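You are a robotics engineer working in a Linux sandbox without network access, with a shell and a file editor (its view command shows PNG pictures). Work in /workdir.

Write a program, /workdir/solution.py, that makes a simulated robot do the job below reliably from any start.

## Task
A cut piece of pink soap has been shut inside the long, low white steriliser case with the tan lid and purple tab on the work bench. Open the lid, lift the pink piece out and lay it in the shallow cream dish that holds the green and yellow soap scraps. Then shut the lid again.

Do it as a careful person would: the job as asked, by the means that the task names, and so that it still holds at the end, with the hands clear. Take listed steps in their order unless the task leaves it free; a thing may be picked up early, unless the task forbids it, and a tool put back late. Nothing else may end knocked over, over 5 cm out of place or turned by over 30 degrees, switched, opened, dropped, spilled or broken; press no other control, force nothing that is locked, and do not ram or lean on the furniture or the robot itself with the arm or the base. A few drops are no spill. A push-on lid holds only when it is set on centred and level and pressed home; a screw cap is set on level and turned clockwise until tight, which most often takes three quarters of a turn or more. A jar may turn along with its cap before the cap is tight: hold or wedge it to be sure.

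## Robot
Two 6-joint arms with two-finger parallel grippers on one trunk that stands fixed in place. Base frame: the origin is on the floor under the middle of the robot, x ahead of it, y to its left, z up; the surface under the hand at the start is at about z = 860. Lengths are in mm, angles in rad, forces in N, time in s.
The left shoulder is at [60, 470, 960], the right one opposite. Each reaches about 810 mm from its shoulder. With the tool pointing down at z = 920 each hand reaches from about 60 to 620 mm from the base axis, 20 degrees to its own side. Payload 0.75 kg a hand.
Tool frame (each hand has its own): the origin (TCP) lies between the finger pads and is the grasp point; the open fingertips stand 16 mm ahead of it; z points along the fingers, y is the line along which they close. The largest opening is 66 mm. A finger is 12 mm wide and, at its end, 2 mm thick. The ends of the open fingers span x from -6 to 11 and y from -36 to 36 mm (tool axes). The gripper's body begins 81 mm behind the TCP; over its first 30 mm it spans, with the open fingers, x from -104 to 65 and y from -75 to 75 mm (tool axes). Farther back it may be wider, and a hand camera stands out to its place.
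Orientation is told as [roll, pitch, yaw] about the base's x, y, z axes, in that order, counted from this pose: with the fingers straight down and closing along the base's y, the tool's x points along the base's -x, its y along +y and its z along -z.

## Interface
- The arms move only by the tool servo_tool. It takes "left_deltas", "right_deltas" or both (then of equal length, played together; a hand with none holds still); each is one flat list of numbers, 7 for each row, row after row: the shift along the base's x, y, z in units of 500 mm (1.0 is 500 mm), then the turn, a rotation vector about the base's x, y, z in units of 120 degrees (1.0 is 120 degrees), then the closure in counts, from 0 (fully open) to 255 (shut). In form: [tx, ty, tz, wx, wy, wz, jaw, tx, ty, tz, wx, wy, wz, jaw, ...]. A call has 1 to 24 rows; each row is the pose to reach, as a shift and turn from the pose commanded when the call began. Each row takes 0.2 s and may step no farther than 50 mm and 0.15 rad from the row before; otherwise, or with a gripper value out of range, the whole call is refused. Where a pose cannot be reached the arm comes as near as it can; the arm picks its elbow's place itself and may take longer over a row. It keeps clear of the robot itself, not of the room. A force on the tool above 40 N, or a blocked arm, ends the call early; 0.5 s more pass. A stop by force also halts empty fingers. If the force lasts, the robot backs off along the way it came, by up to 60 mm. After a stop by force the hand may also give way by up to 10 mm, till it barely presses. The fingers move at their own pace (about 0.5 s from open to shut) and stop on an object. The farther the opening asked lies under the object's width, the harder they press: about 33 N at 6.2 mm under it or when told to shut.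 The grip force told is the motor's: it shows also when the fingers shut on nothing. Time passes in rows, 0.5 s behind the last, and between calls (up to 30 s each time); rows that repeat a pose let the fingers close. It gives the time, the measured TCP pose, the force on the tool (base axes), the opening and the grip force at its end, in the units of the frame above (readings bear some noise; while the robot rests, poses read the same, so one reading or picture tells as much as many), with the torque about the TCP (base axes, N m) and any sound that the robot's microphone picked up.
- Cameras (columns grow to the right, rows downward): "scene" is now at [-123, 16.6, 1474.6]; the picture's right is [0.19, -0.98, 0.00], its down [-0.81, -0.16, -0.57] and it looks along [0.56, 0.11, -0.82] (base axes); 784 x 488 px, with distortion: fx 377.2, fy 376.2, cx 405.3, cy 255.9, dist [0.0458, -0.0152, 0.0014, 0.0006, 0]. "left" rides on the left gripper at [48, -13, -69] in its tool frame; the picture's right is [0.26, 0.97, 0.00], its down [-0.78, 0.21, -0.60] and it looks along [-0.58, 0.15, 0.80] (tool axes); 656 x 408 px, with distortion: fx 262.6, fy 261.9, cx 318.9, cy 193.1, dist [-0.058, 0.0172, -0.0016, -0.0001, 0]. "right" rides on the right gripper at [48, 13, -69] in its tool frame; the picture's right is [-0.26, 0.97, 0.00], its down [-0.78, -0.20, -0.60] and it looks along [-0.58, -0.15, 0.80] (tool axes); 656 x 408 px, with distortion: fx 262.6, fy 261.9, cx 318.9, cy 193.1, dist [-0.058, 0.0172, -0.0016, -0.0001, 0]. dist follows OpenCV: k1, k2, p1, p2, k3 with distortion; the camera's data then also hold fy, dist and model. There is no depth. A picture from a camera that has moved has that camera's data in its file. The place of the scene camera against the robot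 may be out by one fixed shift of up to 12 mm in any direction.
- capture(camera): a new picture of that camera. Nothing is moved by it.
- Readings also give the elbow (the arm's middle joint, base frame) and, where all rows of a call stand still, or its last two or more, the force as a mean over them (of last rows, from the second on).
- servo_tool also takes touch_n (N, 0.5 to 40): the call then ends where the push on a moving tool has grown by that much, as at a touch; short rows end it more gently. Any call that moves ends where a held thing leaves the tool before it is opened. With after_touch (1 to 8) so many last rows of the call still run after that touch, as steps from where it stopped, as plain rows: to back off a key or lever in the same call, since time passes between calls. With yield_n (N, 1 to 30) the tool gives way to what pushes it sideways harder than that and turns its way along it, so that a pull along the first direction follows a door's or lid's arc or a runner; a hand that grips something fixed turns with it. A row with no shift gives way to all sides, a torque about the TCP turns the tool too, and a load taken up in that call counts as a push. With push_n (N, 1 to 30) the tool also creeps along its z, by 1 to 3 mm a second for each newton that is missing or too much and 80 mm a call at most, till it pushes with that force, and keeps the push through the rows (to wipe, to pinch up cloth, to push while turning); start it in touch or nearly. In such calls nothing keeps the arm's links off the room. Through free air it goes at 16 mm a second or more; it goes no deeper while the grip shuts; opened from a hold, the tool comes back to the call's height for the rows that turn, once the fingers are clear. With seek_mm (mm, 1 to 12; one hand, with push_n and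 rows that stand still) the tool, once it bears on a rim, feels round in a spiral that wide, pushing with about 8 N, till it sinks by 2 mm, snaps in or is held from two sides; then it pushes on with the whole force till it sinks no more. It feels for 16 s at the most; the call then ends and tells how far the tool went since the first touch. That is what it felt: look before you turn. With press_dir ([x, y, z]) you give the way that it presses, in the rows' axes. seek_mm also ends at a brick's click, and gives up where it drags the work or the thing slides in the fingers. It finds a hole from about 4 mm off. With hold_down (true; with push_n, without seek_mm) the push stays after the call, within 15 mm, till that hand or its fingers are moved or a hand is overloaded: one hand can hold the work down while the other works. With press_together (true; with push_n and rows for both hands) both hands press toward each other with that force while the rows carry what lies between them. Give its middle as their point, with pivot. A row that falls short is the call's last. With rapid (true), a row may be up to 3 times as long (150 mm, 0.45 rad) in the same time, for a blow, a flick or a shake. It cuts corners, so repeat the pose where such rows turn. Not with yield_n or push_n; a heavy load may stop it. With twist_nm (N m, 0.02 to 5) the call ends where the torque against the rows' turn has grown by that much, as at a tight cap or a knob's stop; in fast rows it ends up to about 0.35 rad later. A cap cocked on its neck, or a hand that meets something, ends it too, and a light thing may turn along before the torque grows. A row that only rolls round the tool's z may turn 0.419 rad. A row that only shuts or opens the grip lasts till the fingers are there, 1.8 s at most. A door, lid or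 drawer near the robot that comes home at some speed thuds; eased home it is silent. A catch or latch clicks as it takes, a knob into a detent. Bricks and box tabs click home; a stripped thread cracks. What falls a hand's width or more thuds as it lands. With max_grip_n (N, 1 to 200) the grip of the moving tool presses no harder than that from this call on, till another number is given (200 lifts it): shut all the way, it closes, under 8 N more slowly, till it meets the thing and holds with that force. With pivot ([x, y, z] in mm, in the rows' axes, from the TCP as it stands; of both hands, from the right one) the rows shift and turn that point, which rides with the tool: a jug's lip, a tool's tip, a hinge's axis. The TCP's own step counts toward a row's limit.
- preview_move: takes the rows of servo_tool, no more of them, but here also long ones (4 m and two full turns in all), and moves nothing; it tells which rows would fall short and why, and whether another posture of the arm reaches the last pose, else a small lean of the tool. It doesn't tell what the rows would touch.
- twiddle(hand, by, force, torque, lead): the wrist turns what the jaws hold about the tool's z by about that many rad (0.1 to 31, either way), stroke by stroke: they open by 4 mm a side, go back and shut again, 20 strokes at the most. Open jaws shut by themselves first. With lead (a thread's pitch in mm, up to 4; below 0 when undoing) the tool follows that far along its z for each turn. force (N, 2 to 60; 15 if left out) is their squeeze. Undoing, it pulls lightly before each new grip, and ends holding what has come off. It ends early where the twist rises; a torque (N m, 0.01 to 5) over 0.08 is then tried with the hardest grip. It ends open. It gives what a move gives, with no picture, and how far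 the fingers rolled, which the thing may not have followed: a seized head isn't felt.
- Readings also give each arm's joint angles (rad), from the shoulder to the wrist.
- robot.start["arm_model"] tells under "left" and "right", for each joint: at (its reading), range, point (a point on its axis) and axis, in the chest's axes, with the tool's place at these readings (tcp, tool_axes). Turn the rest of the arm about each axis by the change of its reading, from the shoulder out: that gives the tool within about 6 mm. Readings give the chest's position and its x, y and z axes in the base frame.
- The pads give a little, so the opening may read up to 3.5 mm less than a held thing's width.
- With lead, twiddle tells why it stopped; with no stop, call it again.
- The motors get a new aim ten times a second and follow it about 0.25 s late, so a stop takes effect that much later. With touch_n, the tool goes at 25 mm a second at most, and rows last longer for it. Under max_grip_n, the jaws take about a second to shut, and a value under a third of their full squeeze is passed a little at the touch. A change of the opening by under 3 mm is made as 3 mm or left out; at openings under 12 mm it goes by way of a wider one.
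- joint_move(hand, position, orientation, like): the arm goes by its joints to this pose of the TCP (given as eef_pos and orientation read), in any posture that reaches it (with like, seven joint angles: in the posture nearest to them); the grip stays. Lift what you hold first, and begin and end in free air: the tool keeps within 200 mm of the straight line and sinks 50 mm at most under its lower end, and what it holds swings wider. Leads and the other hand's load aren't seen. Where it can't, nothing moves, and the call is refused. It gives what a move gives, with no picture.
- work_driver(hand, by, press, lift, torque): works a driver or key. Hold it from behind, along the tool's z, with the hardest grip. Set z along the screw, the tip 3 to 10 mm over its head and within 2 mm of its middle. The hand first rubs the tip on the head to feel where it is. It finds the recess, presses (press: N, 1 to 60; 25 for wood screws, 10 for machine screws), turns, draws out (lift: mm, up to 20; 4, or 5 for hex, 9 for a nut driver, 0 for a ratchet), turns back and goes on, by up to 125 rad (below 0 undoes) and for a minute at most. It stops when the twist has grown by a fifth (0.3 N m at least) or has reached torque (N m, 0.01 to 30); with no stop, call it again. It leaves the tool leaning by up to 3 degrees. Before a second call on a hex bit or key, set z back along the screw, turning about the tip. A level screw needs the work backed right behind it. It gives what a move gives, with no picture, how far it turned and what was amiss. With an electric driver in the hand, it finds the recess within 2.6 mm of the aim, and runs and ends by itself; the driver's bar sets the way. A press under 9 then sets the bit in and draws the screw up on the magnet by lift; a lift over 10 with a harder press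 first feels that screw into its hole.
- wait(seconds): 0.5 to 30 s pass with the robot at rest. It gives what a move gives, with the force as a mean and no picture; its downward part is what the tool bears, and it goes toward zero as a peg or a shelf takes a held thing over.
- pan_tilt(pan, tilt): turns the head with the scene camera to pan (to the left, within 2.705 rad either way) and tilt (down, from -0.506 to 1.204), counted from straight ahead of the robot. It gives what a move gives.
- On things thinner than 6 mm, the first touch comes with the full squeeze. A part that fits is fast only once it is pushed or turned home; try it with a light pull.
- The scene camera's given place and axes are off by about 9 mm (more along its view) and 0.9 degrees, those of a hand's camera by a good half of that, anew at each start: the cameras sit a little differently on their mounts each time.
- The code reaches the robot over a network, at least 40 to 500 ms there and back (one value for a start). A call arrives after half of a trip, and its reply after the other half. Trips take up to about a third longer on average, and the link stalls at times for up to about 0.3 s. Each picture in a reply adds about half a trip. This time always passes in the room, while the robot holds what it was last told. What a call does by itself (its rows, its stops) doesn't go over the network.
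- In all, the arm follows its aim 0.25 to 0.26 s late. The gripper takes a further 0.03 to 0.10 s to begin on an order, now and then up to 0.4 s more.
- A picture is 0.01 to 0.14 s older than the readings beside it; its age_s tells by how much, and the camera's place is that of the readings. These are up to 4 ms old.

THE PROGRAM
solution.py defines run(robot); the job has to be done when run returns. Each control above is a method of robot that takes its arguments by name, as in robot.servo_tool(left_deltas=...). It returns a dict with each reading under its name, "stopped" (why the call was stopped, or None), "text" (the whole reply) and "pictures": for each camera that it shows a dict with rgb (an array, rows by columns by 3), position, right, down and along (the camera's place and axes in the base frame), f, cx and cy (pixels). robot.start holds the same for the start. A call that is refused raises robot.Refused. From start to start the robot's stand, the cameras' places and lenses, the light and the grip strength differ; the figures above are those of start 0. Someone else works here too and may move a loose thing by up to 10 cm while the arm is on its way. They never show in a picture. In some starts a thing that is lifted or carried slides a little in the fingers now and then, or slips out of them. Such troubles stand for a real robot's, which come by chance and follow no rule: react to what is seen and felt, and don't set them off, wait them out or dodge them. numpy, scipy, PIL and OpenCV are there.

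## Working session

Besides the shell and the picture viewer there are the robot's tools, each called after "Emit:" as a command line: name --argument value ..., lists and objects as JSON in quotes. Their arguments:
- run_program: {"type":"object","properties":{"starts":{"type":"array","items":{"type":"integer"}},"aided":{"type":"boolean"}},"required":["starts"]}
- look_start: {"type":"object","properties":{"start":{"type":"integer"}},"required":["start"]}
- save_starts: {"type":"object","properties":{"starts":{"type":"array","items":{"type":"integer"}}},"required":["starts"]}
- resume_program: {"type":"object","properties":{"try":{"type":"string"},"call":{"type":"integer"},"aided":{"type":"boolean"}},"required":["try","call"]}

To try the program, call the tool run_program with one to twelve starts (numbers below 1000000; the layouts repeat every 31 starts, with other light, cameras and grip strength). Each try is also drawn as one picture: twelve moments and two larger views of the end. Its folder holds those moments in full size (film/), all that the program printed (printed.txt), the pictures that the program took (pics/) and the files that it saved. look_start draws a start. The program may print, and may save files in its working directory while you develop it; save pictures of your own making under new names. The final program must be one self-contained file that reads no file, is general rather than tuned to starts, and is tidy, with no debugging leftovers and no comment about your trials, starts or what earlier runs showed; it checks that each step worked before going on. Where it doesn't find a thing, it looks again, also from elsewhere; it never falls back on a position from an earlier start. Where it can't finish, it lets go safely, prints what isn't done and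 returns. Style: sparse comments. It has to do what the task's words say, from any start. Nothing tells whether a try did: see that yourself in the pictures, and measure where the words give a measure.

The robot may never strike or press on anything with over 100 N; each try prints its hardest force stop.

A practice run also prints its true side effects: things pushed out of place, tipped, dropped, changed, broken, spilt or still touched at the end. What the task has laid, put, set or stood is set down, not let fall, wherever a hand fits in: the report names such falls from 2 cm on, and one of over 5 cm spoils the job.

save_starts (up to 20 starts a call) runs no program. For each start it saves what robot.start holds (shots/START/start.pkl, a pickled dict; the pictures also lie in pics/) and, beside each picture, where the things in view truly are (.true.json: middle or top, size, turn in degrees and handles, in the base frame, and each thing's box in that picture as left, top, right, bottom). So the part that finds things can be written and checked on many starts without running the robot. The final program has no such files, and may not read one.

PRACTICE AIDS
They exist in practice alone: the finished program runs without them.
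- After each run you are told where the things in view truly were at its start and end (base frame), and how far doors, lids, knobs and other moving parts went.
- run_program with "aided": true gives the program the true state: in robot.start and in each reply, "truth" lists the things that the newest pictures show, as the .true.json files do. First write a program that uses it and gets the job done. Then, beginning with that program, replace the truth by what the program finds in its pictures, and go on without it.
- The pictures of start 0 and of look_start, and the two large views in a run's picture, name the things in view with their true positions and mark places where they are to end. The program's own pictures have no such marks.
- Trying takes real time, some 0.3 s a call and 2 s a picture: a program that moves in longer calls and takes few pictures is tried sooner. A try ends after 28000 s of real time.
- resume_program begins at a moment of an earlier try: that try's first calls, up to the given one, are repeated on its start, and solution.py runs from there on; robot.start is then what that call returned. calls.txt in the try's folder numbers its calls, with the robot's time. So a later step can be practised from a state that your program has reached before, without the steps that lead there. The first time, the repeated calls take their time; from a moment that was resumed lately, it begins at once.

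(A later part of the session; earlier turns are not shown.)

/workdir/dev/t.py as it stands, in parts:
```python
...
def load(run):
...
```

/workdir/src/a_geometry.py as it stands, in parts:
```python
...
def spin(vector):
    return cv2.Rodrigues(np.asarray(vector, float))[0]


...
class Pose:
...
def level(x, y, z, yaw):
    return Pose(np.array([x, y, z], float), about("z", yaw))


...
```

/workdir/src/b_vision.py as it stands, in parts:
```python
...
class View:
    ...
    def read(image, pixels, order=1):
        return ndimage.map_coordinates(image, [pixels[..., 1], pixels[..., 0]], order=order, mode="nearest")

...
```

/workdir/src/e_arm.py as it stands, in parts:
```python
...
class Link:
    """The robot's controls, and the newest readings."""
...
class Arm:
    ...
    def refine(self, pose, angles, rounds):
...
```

```bash
cd /workdir; cat > dev/sag.py <<'E'
exec(open('dev/t.py').read())
from scipy.optimize import least_squares
class F: Refused=KeyError
def go(run,h,N):
    start=pickle.load(open(f'runs/{run}/log.pkl','rb'))[0]; log,vis,dec=load(run); F.start=start; link=Link(F); arm=Arm(link,h)
    t0=arm.read_tool; q00=arm.angles; D=[]
    for i,(n,kw,r) in enumerate(log[:N]):
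        if h+'_deltas' in kw:
            link.state.update(r); D.append((i,np.reshape(kw[h+'_deltas'],(-1,7)),arm.angles))
    def grav(q):
        moved=level(0,0,0,0); A=[];P=[]
        for axis,point,ch in zip(arm.axes,arm.points,q-arm.home):
            A.append(moved.R@axis); P.append(moved.out(point)); t=spin(axis*ch); moved=moved@Pose(point-t@point,t)
        tool=moved@arm.home_tool; A=np.array(A);P=np.array(P)
        def tq(c): return np.einsum('ij,ij->i',A,np.cross(c-P,[0,0,-1]))/1000
        return tq(tool.out([0,0,-110])), tq(tool.out([-100,0,-110]))-tq(tool.out([0,0,-110]))
    G=np.array([grav(q) for _,_,q in D])
    def sim(x,mode):
        cmd=Pose(t0.p+x[:3],spin(x[3:6]/1000)@t0.R); dl=x[6:12]/1000; out=[]; q=q00; qc=q00
        for k,(i,rows,q1) in enumerate(D):
            q=q.copy()
            sag=(x[12:18]*(mode>0)+(x[18:24]*G[k,0]+x[24:30]*G[k,1])*(mode>1))/1000
            for d in rows[-3:]:
                c=Pose(cmd.p+d[:3]*500,spin(d[3:6]*np.radians(120))@cmd.R); qc=arm.refine(c,q1,3)[0]
                if len(rows)>3 and d is rows[-3]: pass
                q=np.clip(q,qc+sag-dl,qc+sag+dl)
            cmd=c; out.append((q-q1)*1000); q=q1
        return np.r_[np.ravel(out),x[12:]*.02]
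    for mode in (0,1,2):
        s=least_squares(sim,np.r_[np.zeros(6),3,18,8,3,4,3,np.zeros(18)],args=(mode,),max_nfev=10,loss='soft_l1',f_scale=3,diff_step=None)
        print(run,h,mode,'off',s.x[:6],'dl',s.x[6:12],'c',s.x[12:18],'g',s.x[18:24],s.x[24:],'rms',s.fun[:-18].reshape(-1,6).std(0))
    print(t0.p,start[h+'_orientation'])
go('009_start0','left',90); go('009_start1','left',27)
E
time python3 dev/sag.py
```

```text
009_start0 left 0 off [ -0.4   1.7  -1.2 -28.6 -19.7  -6.7] dl [ 3.  17.9 14.4  3.5  4.5  5.8] c [0. 0. 0. 0. 0. 0.] g [0. 0. 0. 0. 0. 0.] [0. 0. 0. 0. 0. 0.] rms [ 2.6  4.7 10.1  4.1  6.   5.3]
009_start0 left 1 off [ -1.1   1.4   5.3 -17.3  -9.3 -13.7] dl [ 3.  17.8  7.8  3.4  4.4  4.5] c [-1.1 17.9  5.5  2.4  4.2  8.9] g [0. 0. 0. 0. 0. 0.] [0. 0. 0. 0. 0. 0.] rms [2.4 5.4 6.5 3.4 4.9 4.1]
009_start0 left 2 off [ -0.9   1.6   5.  -17.2  -9.2  -1.8] dl [ 3.  19.4  7.7  3.3  4.3  4.7] c [ -0.7 -14.5  -1.7   2.1   5.5  -3.1] g [-0.  68.1 19.3 12.1  0.4 -0. ] [ 0.   3.7 -3.6  0.   0.5 -1.8] rms [2.4 3.3 6.4 3.3 4.9 4.2]
[ 260.   129.6 1155.8] [0.01, 0.005, 0.0]
009_start1 left 0 off [ -0.2   1.3  -0.3 -27.3 -20.4  -7. ] dl [ 3.5 18.6 16.7  3.9  1.2  3.2] c [0. 0. 0. 0. 0. 0.] g [0. 0. 0. 0. 0. 0.] [0. 0. 0. 0. 0. 0.] rms [ 2.1  6.9 11.4  3.8  6.4  3.8]
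009_start1 left 1 off [  0.4   0.1   6.6  -8.1 -10.3  -1.8] dl [ 2.8 19.1  7.   6.7  2.9  3.5] c [ 2.  15.2 10.3 -1.3 12.6  0.7] g [0. 0. 0. 0. 0. 0.] [0. 0. 0. 0. 0. 0.] rms [2.1 6.2 7.2 3.9 5.2 3.4]
009_start1 left 2 off [ 0.9  1.1  6.9 -9.6 -8.9 -0.4] dl [ 2.9 19.3  7.2  6.7  2.6  3.4] c [ 3.2  3.3  7.   0.4 13.  -0.5] g [-0.  27.6  2.8 -3.  -1.7 -0. ] [ 0.   5.   1.7 -2.   1.9  0.5] rms [1.9 5.7 6.9 4.  5.  3.3]
[ 271.7  102.4 1155.5] [0.009, 0.004, 0.0]
real	4m41.882s
user	4m41.016s
sys	0m0.220s
```

```bash
cd /workdir; ls; ls src dev runs; wc -l src/*.py; cat dev/build.sh; cat dev/wrap.py
```

```text
dev
pics
runs
shots
solution.py
src
start0
view
dev:
ba0.py
ba1.py
base.py
build.sh
calls.py
e1.py
e2.py
e3.py
e4.py
finger.py
fric.py
kin.py
mont.py
mounts.pkl
sag.py
slack.py
t.py
t1.py
t2.py
t3.py
t4.py
wrap.py
x1.py
zoom.py

runs:
003_start0
004_start0
005_start0
006_start0
007_start1
007_start2
007_start3
007_start5
008_start0
009_start0
009_start1
009_start2
010_start2

src:
a_geometry.py
b_vision.py
c_case.py
d_dish.py
e_arm.py
f_job.py
  125 src/a_geometry.py
  230 src/b_vision.py
   94 src/c_case.py
  108 src/d_dish.py
  180 src/e_arm.py
  476 src/f_job.py
 1213 total
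#!/bin/bash
cd /workdir
cat src/[a-f]_*.py > solution.py
[ "$1" = dev ] && cat dev/wrap.py >> solution.py
[ -n "$2" ] && cat "$2" >> solution.py
python3 -c "import ast;ast.parse(open('solution.py').read())" && wc -l solution.py


import pickle, time, traceback
_run = run
def run(robot):
    np.set_printoptions(precision=1, suppress=True, linewidth=200)
    log = []; out = []
    def fmt(x):
        if isinstance(x, Case): return f'Case({fmt(x.pose)} lid {x.lid if x.lid is None else round(float(x.lid), 1)})'
        if isinstance(x, Dish): return f'Dish({fmt(x.pose)})'
        if isinstance(x, Pose): return f'{x.p} y{x.yaw:.1f} t{np.degrees(np.arccos(min(1, abs(x.R[2, 2])))):.1f}'
        if isinstance(x, tuple): return ' '.join(fmt(y) for y in x)
        if isinstance(x, (View, Fit)): return '' if isinstance(x, View) else f'share {x.share():.2f} {x.matched}'
        return str(x)
    def say(*a): out.append(f'[{len(log)} {log[-1][2].get("time", "") if log else ""}] ' + ' '.join(fmt(x) for x in a))
    class Spy:
        start = robot.start; Refused = robot.Refused
        def __getattr__(s, name):
            def f(**kw):
                r = getattr(robot, name)(**kw); d = {k: v for k, v in r.items() if k not in ('pictures', 'truth')}
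                d['pictures'] = {c: {k: (cv2.imencode('.png', np.asarray(v, np.uint8))[1] if k == 'rgb' else v) for k, v in p.items()} for c, p in (r.get('pictures') or {}).items()}
                log.append((name, kw, d))
                ex = [k for k in r['text'].split('\n') if k and not k.startswith(('left_', 'right_', 'chest', 'head', 'time')) and 'joints allow' not in k]
                if name == 'servo_tool' and (ex or r['stopped']): say('TEXT', r['stopped'], ex)
                for t in r.get('truth', []) if name == 'capture' else []:
                    if t['name'] in ('uv steriliser box', 'uv steriliser lid', 'soap scrap dish') or (t['name'] == 'soap scrap' and t['centre'][1] > -150):
                        key = (t['name'], str(t['centre']), t.get('yaw'), t.get('tilt'))
                        if key not in seen: seen.add(key); say('   TRUE', *key)
                return r
            return f
    seen = set(); vis = []
    def enc(x):
        if isinstance(x, View): return ('View', x.index, enc(x.eye), enc(x.tool), cv2.imencode('.png', x.free)[1])
        if isinstance(x, Pose): return ('Pose', x.p.copy(), x.R.copy())
        if isinstance(x, Case): return ('Case', enc(x.pose), x.lid)
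        if isinstance(x, Dish): return ('Dish', enc(x.pose), {k: enc(v) for k, v in x.scraps.items()})
        if isinstance(x, Fit): return ('Fit', x.x, x.matched, x.sampled)
        if isinstance(x, tuple): return ('tuple',) + tuple(enc(y) for y in x)
        return x
    picture = Link.picture
    def pic(s, camera):
        v = picture(s, camera); v.index = len(log) - 1; return v
    Link.picture = pic
    g = globals()
    def trace(name):
        f = g[name]
        def w(*a, **k):
            e = enc(a); r = f(*a, **k)
            if name != 'fit_bar' or a[1] == 'pink': say(' ', name, r); vis.append((name, e, enc(r)))
            return r
        g[name] = w
    for n in ('find_case', 'track_tab', 'find_dish', 'track_dish', 'track_held', 'fit_bar'): trace(n)
    def method(name, after):
        f = getattr(Job, name)
        def w(s, *a, **k):
            if name == 'see_soap': vis.append((name, enc((a[0], a[1], s.case, s.dish)), None))
            r = f(s, *a, **k); say(name, *after(s, r, *a)); return r
        setattr(Job, name, w)
    method('see_soap', lambda s, r, *a: (r, s.soap))
    method('soap_grasp', lambda s, r, *a: (r, 'room %.1f %.1f' % (s.room(r[0].out(BODY)).min(), s.room(r[0].out(fingers(46))).min())))
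    method('take_tab', lambda s, r, arm: (arm.tool.p - tab_grasp(s.case).p, arm.gap, 'lean', np.degrees(spin_between(np.eye(3), arm.lean))))
    method('swing_lid', lambda s, r, *a: (s.case,))
    method('take_soap', lambda s, r, arm: (s.held, arm.gap))
    method('release', lambda s, r, arm, pose: (pose, 'soap', s.soap))
    try:
        _run(Spy())
    except Exception:
        traceback.print_exc()
    finally:
        start = dict(robot.start); start.pop('truth', None)
        pickle.dump((start, log, vis), open('log.pkl', 'wb')); open('trace.txt', 'w').write('\n'.join(out) + '\n')
```

```bash
cd /workdir; cat src/a_geometry.py src/b_vision.py
```

```text
"""Open the steriliser, move the pink soap piece to the scrap dish and shut the lid.

Lengths are in mm. Angles are in degrees, except joint angles and rotation vectors.
"""
from copy import copy
from dataclasses import dataclass
from itertools import product
from typing import Callable

import cv2
import numpy as np
from scipy import ndimage
from scipy.spatial.transform import Rotation

BENCH = 860.0
HANDS = ("left", "right")
DOWN = np.diag([-1.0, 1.0, -1.0])

# The case's frame: origin in the middle of its top, x toward the hinge, z up.
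CASE_HALF = np.array([75.0, 117.5])
CASE_HEIGHT = 74.0
HINGE = np.array([74.0, 0.0, 4.0])
DISPLAY = np.array([-59.0, 50.0, 0.3])
BUTTON = np.array([-59.0, -75.0, 4.0])
WELL_MIDDLE = np.array([14.0, 0.0, -56.5])
WELL_HALF = np.array([50.0, 103.0])
TAB_WIDTH = 40.0

SOAP_HALF = np.array([24.0, 15.0, 5.5])
DISH_HALF = np.array([85.0, 40.0])
DISH_RIM = 14.0
DISH_FLOOR = 3.0


class Trouble(Exception):
    """A step could not be done."""


# ---------------------------------------------------------------- geometry

def spin(vector):
    return cv2.Rodrigues(np.asarray(vector, float))[0]


def spin_between(start, end):
    return Rotation.from_matrix(end @ start.T).as_rotvec()


def about(axis, degrees):
    return spin(np.eye(3)["xyz".index(axis)] * np.radians(degrees))


def wrap(degrees, period=360.0):
    return (degrees + period / 2) % period - period / 2


@dataclass
class Pose:
    p: np.ndarray
    R: np.ndarray

    def out(self, points):
        return np.asarray(points, float) @ self.R.T + self.p

    def into(self, points):
        return (np.asarray(points, float) - self.p) @ self.R

    def __matmul__(self, other):
        return Pose(self.out(other.p), self.R @ other.R)

    def inverse(self):
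        return Pose(-self.p @ self.R, self.R.T)

    def shifted(self, shift):
        return Pose(self.p + shift, self.R)

    def backed(self, distance):
        return self.shifted(-distance * self.R[:, 2])

    @property
    def yaw(self):
        return np.degrees(np.arctan2(self.R[1, 0], self.R[0, 0]))


def apart(one, other):
    return np.linalg.norm(one.p - other.p)


def level(x, y, z, yaw):
    return Pose(np.array([x, y, z], float), about("z", yaw))


def hinged(angle):
    turn = about("y", angle)
    return Pose(HINGE - turn @ HINGE, turn)


def reaching(heading, tilt):
    """Tool axes with the hand's camera toward the heading and the fingers leaning that way."""
    return about("z", heading) @ about("y", -tilt) @ about("z", 180) @ DOWN


def lattice(*axes):
    return np.array(list(product(*axes)), float)


def rounded_box(middle, half, radius):
    steps = np.radians([0, 30, 60, 90])
    ball = np.array([(np.cos(u) * np.cos(v), np.sin(u) * np.cos(v), np.sin(v))
                     for u in steps for v in steps])
    corner = np.asarray(half) - radius + radius * ball
    return np.concatenate([middle + corner * signs for signs in product((-1, 1), repeat=3)])


def rounded_ring(middle, half, radius):
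    steps = np.radians(np.linspace(0, 90, 7))
    corner = np.asarray(half) - radius + radius * np.c_[np.cos(steps), np.sin(steps)]
    ring = np.concatenate([corner * signs for signs in product((-1, 1), repeat=2)])
    return np.c_[ring, np.zeros(len(ring))] + middle


def box_distance(points, middle, half):
    beyond = np.abs(points - middle) - half
    return np.linalg.norm(np.maximum(beyond, 0), axis=-1) + np.minimum(beyond.max(-1), 0)


# ---------------------------------------------------------------- vision

class View:
    """A picture with its lens, its camera's pose and its colour channels."""

    def __init__(self, picture):
        self.rgb = np.asarray(picture["rgb"], np.float32)
        axes = np.array([picture[key] for key in ("right", "down", "along")], float).T
        self.eye = Pose(np.array(picture["position"], float), Rotation.from_matrix(axes).as_matrix())
        self.focal = np.array([picture["f"], picture.get("fy", picture["f"])], float)
        self.centre = np.array([picture["cx"], picture["cy"]], float)
        self.dist = np.array(picture.get("dist", np.zeros(5)), float)
        self.free = np.ones(self.rgb.shape[:2], np.uint8)
        self.tool = None
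        red, green, blue = self.planes = cv2.GaussianBlur(self.rgb, (0, 0), 0.7).transpose(2, 0, 1)
        total = red + green + blue + 30
        self.channels = {
            "dark": -np.sqrt(total / 200),
            "violet": -green / 150,
            "blue": 5 * (blue - red) / total,
            "yellow": (green - blue) / 50,
            "green": 8 * (green - red) / total,
            "pink": 5 * (red + blue - 2 * green) / total,
        }

    def turned(self, lean):
        view = copy(self)
        view.eye = leaned(self, lean)
        return view

    def project(self, points, eye=None):
        local = (eye or self.eye).into(points)
        depth = np.maximum(local[..., 2], 5.0)
        x, y = np.clip(local[..., 0] / depth, -4, 4), np.clip(local[..., 1] / depth, -4, 4)
        k1, k2, p1, p2, k3 = self.dist[:5]
        r2 = np.minimum(x * x + y * y, 3.0)
        gain = 1 + r2 * (k1 + r2 * (k2 + r2 * k3))
        bent = np.stack([x * gain + 2 * p1 * x * y + p2 * (r2 + 2 * x * x),
                         y * gain + 2 * p2 * x * y + p1 * (r2 + 2 * y * y)], -1)
        return bent * self.focal + self.centre

    def on_plane(self, pixels, z):
        flat = (np.asarray(pixels, float).reshape(-1, 1, 2) - self.centre) / self.focal
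        flat = cv2.undistortPoints(flat, np.eye(3), self.dist).reshape(-1, 2)
        rays = np.c_[flat, np.ones(len(flat))] @ self.eye.R.T
        return self.eye.p + rays * ((z - self.eye.p[2]) / np.minimum(rays[:, 2:], -1e-3))

    @staticmethod
    def read(image, pixels, order=1):
        return ndimage.map_coordinates(image, [pixels[..., 1], pixels[..., 0]], order=order, mode="nearest")

    def shows(self, pixels):
        limit = np.array(self.free.shape[::-1]) - 3
        return ((pixels > 2) & (pixels < limit)).all(-1) & (self.read(self.free, pixels, 0) > 0)

    def hide(self, corners, eye=None):
        hull = cv2.convexHull(self.project(corners, eye).astype(np.int32))
        cv2.fillConvexPoly(self.free, hull, 0)
        cv2.polylines(self.free, [hull], True, 0, 6)

    def colours(self, points):
        pixels = self.project(points)
        pixels = pixels[self.shows(pixels)]
        return np.stack([self.read(self.rgb[..., c], pixels) for c in range(3)], -1)

    def blobs(self, mask, z):
        """Each patch of the mask as a rectangle at height z: middle, length, width, yaw and area."""
        contours = cv2.findContours(mask.astype(np.uint8) & self.free, cv2.RETR_LIST, cv2.CHAIN_APPROX_NONE)[0]
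        for contour in contours:
            if cv2.contourArea(contour, True) > -10:
                continue
            ground = self.on_plane(contour, z)[:, :2].astype(np.float32)
            middle, (length, width), yaw = cv2.minAreaRect(ground)
            if length < width:
                length, width, yaw = width, length, yaw + 90
            yield Blob(np.r_[middle, z], length, width, yaw, cv2.contourArea(ground))


@dataclass
class Blob:
    middle: np.ndarray
    length: float
    width: float
    yaw: float
    area: float


@dataclass
class Part:
    """A convex solid that stands out in one channel; trusted picks the usable bits of its outline."""
    corners: np.ndarray
    channel: str
    trusted: Callable = None
    on_lid: bool = False
    spacing: float = 4.0


def outline(view, part, pose, eye):
    """Points on a part's silhouette (in its own frame), their pixels and outward normals."""
    pixels = view.project(pose.out(part.corners), eye)
    ring = cv2.convexHull(pixels.astype(np.float32), returnPoints=False)[:, 0]
    ring = np.r_[ring, ring[0]]
    run = np.r_[0, np.cumsum(np.linalg.norm(np.diff(pixels[ring], axis=0), axis=1))]
    count = int(np.clip(run[-1] / part.spacing, 12, 400))
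    at = (np.arange(count) + 0.5) * run[-1] / count
    points, ahead = (np.stack([np.interp(s, run, part.corners[ring, c]) for c in range(3)], -1)
                     for s in (at, at + 0.1))
    here = view.project(pose.out(points), eye)
    normals = (view.project(pose.out(ahead), eye) - here)[:, ::-1] * [1, -1]
    normals /= np.linalg.norm(normals, axis=1, keepdims=True) + 1e-9
    normals *= np.sign(((here - pixels.mean(0)) * normals).sum())
    keep = view.shows(here)
    if part.trusted:
        keep &= part.trusted(points)
    return points[keep], here[keep], normals[keep]


def edge_strength(view, part, pixels, normals, offsets):
    probes = pixels[:, None] + normals[:, None] * offsets[:, None]
    step = offsets[1] - offsets[0]
    profile = view.read(view.channels[part.channel], probes)
    drop = -ndimage.gaussian_filter1d(profile, 0.9 / step, axis=1, order=1) / step
    return drop * view.shows(probes)


@dataclass
class Fit:
    x: np.ndarray
    matched: list
    sampled: list

    def share(self, which=slice(None)):
        return np.sum(self.matched[which]) / max(np.sum(self.sampled[which]), 1)


def fit_outlines(view, parts, place, start, spread, reaches, prior=None):
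    """Adjust x until the parts' outlines lie on edges; place(x, part) gives (pose, eye)."""
    x, spread = np.array(start, float), np.array(spread, float)
    prior = x.copy() if prior is None else np.array(prior, float)
    for reach in reaches:
        offsets = np.arange(-reach - 1.0, reach + 1.1, 0.25 if reach < 8 else 0.5)
        matches, sampled = [], []
        for part in parts:
            points, pixels, normals = outline(view, part, *place(x, part))
            drop = edge_strength(view, part, pixels, normals, offsets)
            best = (drop * (1 - 0.4 * (offsets / offsets[-1]) ** 2)).argmax(1)
            good = (drop[np.arange(len(best)), best] > 0.02) & (best > 0) & (best < len(offsets) - 1)
            matches.append((points[good], (pixels + normals * offsets[best, None])[good], normals[good]))
            sampled.append(len(points))

        def misses(guess):
            found = []
            for part, (points, edges, normals) in zip(parts, matches):
                pose, eye = place(guess, part)
                found.append(((view.project(pose.out(points), eye) - edges) * normals).sum(1))
            return found

        scale = max(reach / 3, 0.7)
        miss = np.concatenate(misses(x))
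        slope = np.stack([np.concatenate(misses(x + 0.01 * d)) - miss for d in np.diag(spread)], -1) / 0.01
        change = np.zeros(len(x))
        for _ in range(8):
            weight = 0.15 / (scale ** 2 + (miss + slope @ change) ** 2)
            change = -np.linalg.solve((slope.T * weight) @ slope + np.eye(len(x)),
                                      slope.T @ (weight * miss) + (x - prior) / spread)
        x = x + change * spread
    return Fit(x, np.array([(np.abs(m) < 1.5).sum() for m in misses(x)]), np.array(sampled))


def finger(side, gap, back):
    """Corners of a finger in the tool frame, from its tip to so far behind the tip."""
    inner = gap / 2 - 0.4
    return np.array([(x, side * (inner + y), 15.3 - d) for d in (0, back) for x, y in (
        (8.9 + 0.2 * d, 0.08 * d), (8.9 + 0.2 * d, 0.3 + 0.42 * d), (-1.4 - 0.33 * d, 0.08 * d))])


def calibrate_mount(view, tool, gap):
    """The camera's true pose in the tool frame, from where it sees the open fingertips."""
    told = Pose(tool.into(view.eye.p), tool.R.T @ view.eye.R)
    parts = [Part(finger(side, gap, 45), "dark", lambda p: p[:, 2] > np.where(p[:, 0] > 0, -8, -25), spacing=3)
             for side in (-1, 1)]

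    def place(x, _):
        return level(0, 0, 0, 0), Pose(told.p + x[:3], spin(np.radians(x[3:])) @ told.R)

    best = None
    for shift in sorted(product((0, -7, 7), repeat=3), key=np.linalg.norm):
        fit = fit_outlines(view, parts, place, np.r_[shift, 0, 0, 0], [5, 5, 5, 0.4, 0.4, 0.4],
                           (20, 12, 7, 4, 2, 2), np.zeros(6))
        best = max(best or fit, fit, key=Fit.share)
        if best.share() > 0.97:
            break
    return place(best.x, None)[1], best.share()


def mask_fingers(view, mount, gap):
    for side in (-1, 1):
        root = [(x, side * (gap / 2 + y), z) for x, y, z in (
            (13, 6, 0), (19, 17, -20), (20, 30, -28), (22, 42, -48), (-27, 5, -62), (25, 8, -62), (-15, 30, -40))]
        for corners in (finger(side, gap, 75), root):
            view.hide(corners, mount)


def leaned(view, lean):
    """The camera's pose if the hand, or the head, truly leans by this rotation vector (degrees)."""
    turn = spin(np.radians(lean))
    pivot = (view.tool or view.eye).p
    return Pose(pivot + turn @ (view.eye.p - pivot), turn @ view.eye.R)


def edge_score(view, parts, poses, shifts):
    """How much of the parts' outlines lies on edges, for each shift in pixels."""
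    score = np.zeros(len(shifts))
    for part, pose in zip(parts, poses):
        _, pixels, normals = outline(view, part, pose, view.eye)
        moved = pixels + shifts[:, None]
        channel = view.channels[part.channel]
        drop = view.read(channel, moved - 2.5 * normals) - view.read(channel, moved + 2.5 * normals)
        score += (np.clip(drop, -0.1, 0.3) * view.shows(moved)).sum(1)
    return score


def best_shift(view, parts, poses, depth, radius):
    """The shift in mm, across the line of sight, that lays the outlines best on edges."""
    steps = np.arange(-radius, radius + 1, 2.0)
    shifts = np.array(list(product(steps, steps)))
    best = shifts[edge_score(view, parts, poses, shifts).argmax()]
    return view.eye.R[:, :2] @ (best / view.focal * depth)
```

```bash
cd /workdir; cat src/c_case.py src/d_dish.py
```

```text
DECK = [
    Part(rounded_ring(DISPLAY, (9, 20), 0.1), "dark", spacing=2),
    Part(np.r_[rounded_ring(BUTTON, (10, 10), 10), rounded_ring(BUTTON - [0, 0, 4], (10, 10), 10)],
         "violet", spacing=2),
    Part(rounded_ring([-59, -35, 0.3], (4, 4), 4), "dark", spacing=2),
]
SHELL = Part(np.concatenate([rounded_ring([0, 0, z], CASE_HALF - inset, 25 - inset)
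                             for z, inset in ((0, 2.6), (-2.6, 0), (-71.4, 0), (-74, 2.6))]),
             "blue", lambda p: (p[:, 0] < -46) & (p[:, 2] > -66), spacing=3)
TAB = Part(rounded_box([-37, 0, 19], [5, 20, 10], 4), "blue", on_lid=True, spacing=2)


@dataclass
class Case:
    pose: Pose
    lid: float = 0.0

    @property
    def lid_pose(self):
        return self.pose @ hinged(self.lid)

    def pose_of(self, part):
        return self.lid_pose if part.on_lid else self.pose


def case_guesses(view):
    """Poses at which a black window and a purple knob lie as on the case's deck."""
    red, green, blue = view.planes
    bright = (red + green + blue) / 3
    around = cv2.dilate(bright, np.ones((41, 41)))
    z = BENCH + CASE_HEIGHT
    windows = [b for b in view.blobs(bright < 0.3 * around, z) if 24 < b.length < 56 and 8 < b.width < 30]
    violet = (np.minimum(blue, 1.25 * red) - green) / (bright + 20) > 0.1
    knobs = [b for b in view.blobs(violet, z) if 11 < b.length < 36 and b.width > 6]
    for window, knob in product(windows, knobs):
        across = window.middle - knob.middle
        if 100 < np.linalg.norm(across) < 155:
            turn = about("z", np.degrees(np.arctan2(across[1], across[0])) - 90)
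            middle = (window.middle + knob.middle - turn @ (DISPLAY + BUTTON)) / 2
            yield Pose(np.r_[middle[:2], z], turn)


def fit_case(view, case, parts, spread, reaches):
    """x holds the case's place and yaw, the lid's angle and the camera's lean about x and y."""
    def place(x, part):
        return Case(level(*x[:4]), x[4]).pose_of(part), leaned(view, [*x[5:], 0])

    fit = fit_outlines(view, parts, place, np.r_[case.pose.p, case.pose.yaw, case.lid, 0, 0], spread, reaches)
    return Case(level(*fit.x[:4]), fit.x[4]), np.r_[fit.x[5:], 0], fit


def lid_angle(view, pose):
    """The angle at which the purple tab shows best, or None."""
    angles = np.arange(-4.0, 110.0)
    sideways = np.outer(np.arange(-6, 7, 2.0), (view.eye.R.T @ pose.R[:, 1])[:2])
    scores = []
    for angle in angles:
        lid = Case(pose, angle).lid_pose
        colours = view.colours(lid.out([(-37, y, z) for y in range(-14, 15, 4) for z in (16, 20, 24)]))
        purple = np.sum(colours[:, 2] > 1.02 * colours[:, 1]) / 24
        count = len(outline(view, TAB, lid, view.eye)[0])
        scores.append(purple * edge_score(view, [TAB], [lid], sideways).max() / max(count, 20) if purple else 0)
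    return angles[np.argmax(scores)] if max(scores) > 0.08 else None


def find_case(view, expected=None):
    """The case and the camera's lean, or None. The lid's angle is None where the tab is hidden."""
    guesses = list(case_guesses(view))
    if expected:
        depth = view.eye.into(expected.out(DISPLAY))[2]
        guesses.append(expected.shifted(best_shift(view, DECK, [expected] * 3, depth, 30)))
    lean = 3.0 if view.tool else 0.7
    fits = [fit_case(view, Case(guess), DECK + [SHELL], [20, 20, 8, 8, 1, lean, lean], (9, 6, 4, 3, 2, 2))
            for guess in guesses]
    fits = [f for f in fits
            if f[2].share() > 0.6 and f[2].share(slice(3)) > 0.65 and np.sort(f[2].matched[:3])[1] >= 8]
    if not fits:
        return None
    case, lean, _ = max(fits, key=lambda f: f[2].matched.sum())
    view.eye = leaned(view, lean)
    case.lid = lid_angle(view, case.pose)
    if case.lid is not None:
        case = fit_case(view, case, DECK + [SHELL, TAB], [5, 5, 3, 2, 4, 0.01, 0.01], (5, 3, 2, 2))[0]
    return case, lean


def track_tab(view, case):
    """The case again, fitted from close by so that its tab lies where it shows; None if it doesn't."""
    depth = view.eye.into(case.lid_pose.out(TAB.corners.mean(0)))[2]
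    case = Case(case.pose.shifted(best_shift(view, [TAB], [case.lid_pose], depth, 34)), case.lid)
    spread = [5, 5, 3, 1.5, 2 if case.lid else 0.01, 0.01, 0.01]
    case, _, fit = fit_case(view, case, [TAB] + DECK, spread, (9, 6, 4, 3, 2, 2))
    return case if fit.matched[0] > 30 and fit.share(0) > 0.45 else None


# A bar of soap and the dish have their origin in the middle of their underside, x along their length.
BAR = rounded_box([0, 0, SOAP_HALF[2]], SOAP_HALF, 3.5)
RIM = Part(np.r_[rounded_ring([0, 0, DISH_RIM], DISH_HALF, 8), rounded_ring([0, 0, 3], DISH_HALF - 2, 8)],
           "green", spacing=3)


@dataclass
class Dish:
    pose: Pose
    scraps: dict  # channel: pose in the dish's frame

    @property
    def parts(self):
        return [RIM] + [Part(pose.out(BAR), channel, spacing=3) for channel, pose in self.scraps.items()]

    def holds(self, point, margin=0.0):
        return (np.abs(self.pose.into(point)[:2]) < DISH_HALF - margin).all()


def fit_bar(view, channel, guess, height_spread):
    fit = fit_outlines(view, [Part(BAR, channel, spacing=2)], lambda x, _: (level(*x), view.eye),
                       np.r_[guess.p, guess.yaw], [12, 12, height_spread, 15], (9, 6, 4, 3, 2, 2))
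    return level(*fit.x), fit


def dish_around(view, seed):
    """The pose around this point at which a rim of the dish's size shows best."""
    along, across = np.arange(-150, 151, 2.0), np.arange(-66, 67, 2.0)
    grid = np.stack([*np.meshgrid(along, across), np.zeros((len(across), len(along)))], -1)
    outside = box_distance(grid[11:-11, 31:-31, :2], 0, DISH_HALF)
    rim = (np.where(np.abs(outside) < 4.5, -np.sign(outside), 0)).astype(np.float32)
    found = []
    for yaw in range(0, 180, 3):
        frame = level(*seed[:2], BENCH + DISH_RIM, yaw)
        patch = view.read(view.channels["green"], view.project(frame.out(grid)))
        patch = np.clip(patch, *np.percentile(patch, [25, 80])).astype(np.float32)
        score = cv2.matchTemplate(patch, rim, cv2.TM_CCOEFF)
        row, column = np.unravel_index(score.argmax(), score.shape)
        found.append((score.max(), frame @ level(2 * (column - 31), 2 * (row - 11), -DISH_RIM, 0)))
    return max(found, key=lambda f: f[0])[1]


def find_scraps(view, pose):
    z = pose.p[2] + DISH_FLOOR
    floor = view.project(pose.out([(x, y, 10) for x in range(-72, 73, 4) for y in (-16, 0, 16)]))
    inside = np.zeros_like(view.free)
    cv2.fillConvexPoly(inside, cv2.convexHull(view.project(pose.out(RIM.corners * 0.92)).astype(np.int32)), 1)
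    scraps = {}
    for channel in ("green", "yellow"):
        image = view.channels[channel]
        least = np.percentile(view.read(image, floor), [50, 94]).mean()
        for blob in view.blobs((image > least) & inside, z + 8):
            if 800 < blob.area < 2400:
                bar, fit = fit_bar(view, channel, level(*blob.middle[:2], z, blob.yaw), 0.1)
                if fit.share() > 0.6:
                    scraps[channel] = level(*pose.into(bar.p), bar.yaw - pose.yaw)
    return scraps


def fit_dish(view, dish, lean):
    """x holds the dish's place and yaw and the camera's lean about x and y."""
    fit = fit_outlines(view, dish.parts, lambda x, _: (level(*x[:4]), leaned(view, [*x[4:], 0])),
                       np.r_[dish.pose.p, dish.pose.yaw, 0, 0], [15, 15, 5, 6, lean, lean], (9, 6, 4, 3, 2, 2))
    return Dish(level(*fit.x[:4]), dish.scraps), np.r_[fit.x[4:], 0], fit


def find_dish(view):
    """The dish that holds a green and a yellow scrap, and the camera's lean; or None."""
    red, green, blue = view.planes
    for ratio in (1.05, 1.1, 1.01):
        blobs = view.blobs((green > ratio * red) & (green > blue) & (green > 80), BENCH + DISH_RIM)
        bars = [b for b in blobs if 30 < b.length < 70 and 15 < b.width < 50 and b.area > 0.7 * b.length * b.width]
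        for blob in sorted(bars, key=lambda b: np.linalg.norm(b.middle - view.eye.p))[:3]:
            dish, lean, fit = fit_dish(view, Dish(dish_around(view, blob.middle), {}), 3.0 if view.tool else 0.3)
            if fit.share() > 0.7:
                dish.scraps = find_scraps(view.turned(lean), dish.pose)
                if len(dish.scraps) == 2 and 25 < np.linalg.norm(dish.scraps["green"].p - dish.scraps["yellow"].p):
                    return dish, lean
    return None


def track_dish(view, dish):
    depth = view.eye.into(dish.pose.p)[2]
    shift = best_shift(view, dish.parts, [dish.pose] * 3, depth, 24)
    dish, _, fit = fit_dish(view, Dish(dish.pose.shifted(shift), dish.scraps), 0.01)
    return dish if fit.share() > 0.65 and fit.matched.sum() > 80 else None


def pink_bars(view, z):
    """Patches of pink that may be the soap, whole or in part, if it lies at height z."""
    red, green, blue = view.planes
    pink = view.channels["pink"]
    rosy = (pink < 1.5) & (red > 0.94 * blue) & (blue > 0.85 * green)
    for least in (0.55, 0.4, 0.27, 0.16, 0.06):
        for blob in view.blobs((pink > least) & rosy, z + 8):
            if blob.area > max(450, 0.6 * blob.length * blob.width) and blob.length < 75 and 14 < blob.width < 50:
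                yield level(*blob.middle[:2], z, blob.yaw)


def track_held(view, held):
    """The soap's pose in the tool frame, after any slide between the fingers; None if it doesn't show."""
    def place(x, _):
        return view.tool @ held.shifted([x[0], 0, x[1]]) @ Pose(np.zeros(3), about("y", x[2])), view.eye

    fit = fit_outlines(view, [Part(BAR, "pink", spacing=2)], place, np.zeros(3), [6, 2, 5], (24, 14, 8, 4, 2, 2))
    return view.tool.inverse() @ place(fit.x, None)[0] if fit.share() > 0.6 else None
```

```bash
cd /workdir; cat src/e_arm.py
```

```text
# ---------------------------------------------------------------- arms

class Link:
    """The robot's controls, and the newest readings."""

    def __init__(self, robot):
        self.robot = robot
        self.state = dict(robot.start)

    def call(self, name, **arguments):
        try:
            reply = getattr(self.robot, name)(**arguments)
        except self.robot.Refused as refusal:
            raise Trouble(f"{name} was refused: {refusal}")
        self.state.update(reply)
        return reply

    def picture(self, camera):
        return View(self.call("capture", camera=camera)["pictures"][camera])


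class Arm:
    """One arm. Its poses are true ones: the readings turned by the lean that its camera has seen."""

    JOINTS = [0, 1, 3, 4, 5, 6]
    SLACK = np.array([3, 18, 8, 3, 4, 3]) / 1000  # how far friction keeps each joint behind its aim

    def __init__(self, link, side):
        self.link, self.side = link, side
        self.sign = 1 if side == "left" else -1
        model, chest = link.state["arm_model"][side], np.array(link.state["chest position"])
        self.home, self.limits, self.axes, self.points = (
            np.array(model[key], float)[self.JOINTS] for key in ("at", "range", "axis", "point"))
        self.axes /= np.linalg.norm(self.axes, axis=1, keepdims=True)
        self.points += chest
        self.home_tool = Pose(model["tcp"] + chest, Rotation.from_matrix(np.array(model["tool_axes"]).T).as_matrix())
        self.shoulder = self.points[1]
        self.behind = np.zeros(6)
        self.lean = np.eye(3)
        self.trued = False
        self.jaw = 0
        self.mount, self.mount_share = None, -1.0
        self.prepare(View(link.state["pictures"][side]))

    def reading(self, name):
        return self.link.state[f"{self.side}_{name}"]

    @property
    def gap(self):
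        return self.reading("finger_gap")

    @property
    def read_tool(self):
        turn = Rotation.from_euler("xyz", self.reading("orientation")).as_matrix()
        return Pose(np.array(self.reading("eef_pos"), float), turn @ DOWN)

    @property
    def tool(self):
        return Pose(self.read_tool.p, self.lean @ self.read_tool.R)

    @property
    def angles(self):
        return self.refine(self.read_tool, np.array(self.reading("joint angles"))[self.JOINTS], 2)[0]

    def forward(self, angles):
        moved, axes, points = level(0, 0, 0, 0), [], []
        for axis, point, change in zip(self.axes, self.points, angles - self.home):
            axes.append(moved.R @ axis)
            points.append(moved.out(point))
            turn = spin(axis * change)
            moved = moved @ Pose(point - turn @ point, turn)
        tool = moved @ self.home_tool
        return tool, np.r_[np.cross(axes, tool.p - points).T, 200 * np.transpose(axes)]

    def true(self, angles):
        tool = self.forward(angles)[0]
        return Pose(tool.p, self.lean @ tool.R)

    def refine(self, pose, angles, rounds):
        for _ in range(rounds):
            tool, slope = self.forward(angles)
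            miss = np.r_[pose.p - tool.p, 200 * spin_between(tool.R, pose.R)]
            if np.abs(miss).max() < 0.02:
                break
            step = np.linalg.solve(slope.T @ slope + 4 * np.eye(6), slope.T @ miss)
            angles = angles + step / max(1.0, np.abs(step).max() / 0.5)
        return angles, np.abs(miss).max()

    def solve(self, pose, spare=0.0):
        """Joint angles for a pose, elbow up; None if it is not so many mm within reach."""
        pose = Pose(pose.p, self.lean.T @ pose.R)
        wrist = pose.backed(200).p - self.shoulder
        if not 200 < np.linalg.norm(wrist) < 603 - spare:
            return None
        was = self.points[4] - self.shoulder
        swing = np.arctan2(wrist[1], wrist[0]) - np.arctan2(was[1], was[0])
        angles = np.array([self.home[0] + swing * self.axes[0, 2], 0.3, 1.3, 0, 1.4, 0])
        turn = self.forward(angles)[0].R.T @ pose.R
        angles[5] = -np.arctan2(turn[1, 0] - turn[0, 1], turn[0, 0] + turn[1, 1])
        angles, miss = self.refine(pose, angles, 25)
        angles[5] = wrap(angles[5], 2 * np.pi)
        inside = (angles > self.limits[:, 0] + 0.06) & (angles < self.limits[:, 1] - 0.06)
        return angles if miss < 0.1 and inside.all() and angles[2] > 0.3 and angles[4] > 0.3 else None

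    def follow(self, course, **options):
        """Play joint angles row by row, each aim leading its joint by the slack. True if not stopped."""
        here = self.angles
        aims, behind, last = [here + self.behind], self.behind, here
        for angles in course:
            moving = np.abs(angles - last) > 0.0006
            behind = np.where(moving, np.sign(angles - last) * self.SLACK, behind)
            last = np.where(moving, angles, last)
            before, after = self.forward(aims[-1])[0], self.forward(angles + behind)[0]
            rows = 1 + int(max(np.linalg.norm(after.p - before.p) / 46,
                               np.linalg.norm(spin_between(before.R, after.R)) / 0.14))
            aims += list(np.linspace(aims[-1], angles + behind, rows + 1)[1:])
        for first in range(0, len(aims) - 1, 24):
            origin, *poses = (self.forward(aim)[0] for aim in aims[first:first + 25])
            rows = [np.r_[(pose.p - origin.p) / 500, spin_between(origin.R, pose.R) / np.radians(120), self.jaw]
                    for pose in poses]
            reply = self.link.call("servo_tool", **{f"{self.side}_deltas": np.ravel(rows).tolist()}, **options)
            if reply["stopped"]:
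                self.behind = np.zeros(6)
                return False
        self.behind = np.clip(aims[-1] - self.angles, -self.SLACK, self.SLACK)
        return True

    def course(self, poses, pace):
        course = [self.angles]
        for pose in poses:
            goal = self.solve(pose)
            if goal is None:
                raise Trouble(f"the {self.side} hand cannot reach {pose.p.round()}")
            before, after = self.forward(course[-1])[0], self.forward(goal)[0]
            length = max(np.linalg.norm(after.p - before.p), 250 * np.abs(goal - course[-1]).max())
            course += list(np.linspace(course[-1], goal, int(length / pace) + 2)[1:])
        return course[1:]

    def move(self, *poses, pace=35.0, within=None):
        """Go through the poses at so many mm a row, then correct the last to within so many mm."""
        course = self.course(poses, pace)
        if not self.follow(course + course[-1:]):
            raise Trouble(f"the {self.side} arm was stopped: {self.link.state['stopped']}")
        for _ in range(3 if within else 0):
            if np.linalg.norm(self.tool.p - poses[-1].p) <= within:
                break
            self.follow(course[-1:] * 2)

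    def set_gap(self, gap):
        jaw = float(np.clip(255 * (1 - gap / 66), 0, 255))
        if abs(jaw - self.jaw) > 1:
            self.jaw = jaw
            self.hold(2)

    def grip(self, force):
        self.jaw = 255
        self.hold(5, max_grip_n=force)

    def hold(self, rows, **options):
        before = self.angles
        self.link.call("servo_tool", **{f"{self.side}_deltas": [0, 0, 0, 0, 0, 0, self.jaw] * rows}, **options)
        self.behind = np.clip(self.behind + before - self.angles, -self.SLACK, self.SLACK)

    def prepare(self, view):
        if self.gap > 60 and self.mount_share < 0.97:
            mount, share = calibrate_mount(view, self.read_tool, self.gap)
            if share > self.mount_share:
                self.mount, self.mount_share = mount, share
        view.tool = self.tool
        view.eye = view.tool @ self.mount
        mask_fingers(view, self.mount, self.gap)
        return view

    def look(self):
        return self.prepare(self.link.picture(self.side))

    def correct_lean(self, lean):
        self.lean = spin(np.radians(lean)) @ self.lean
```

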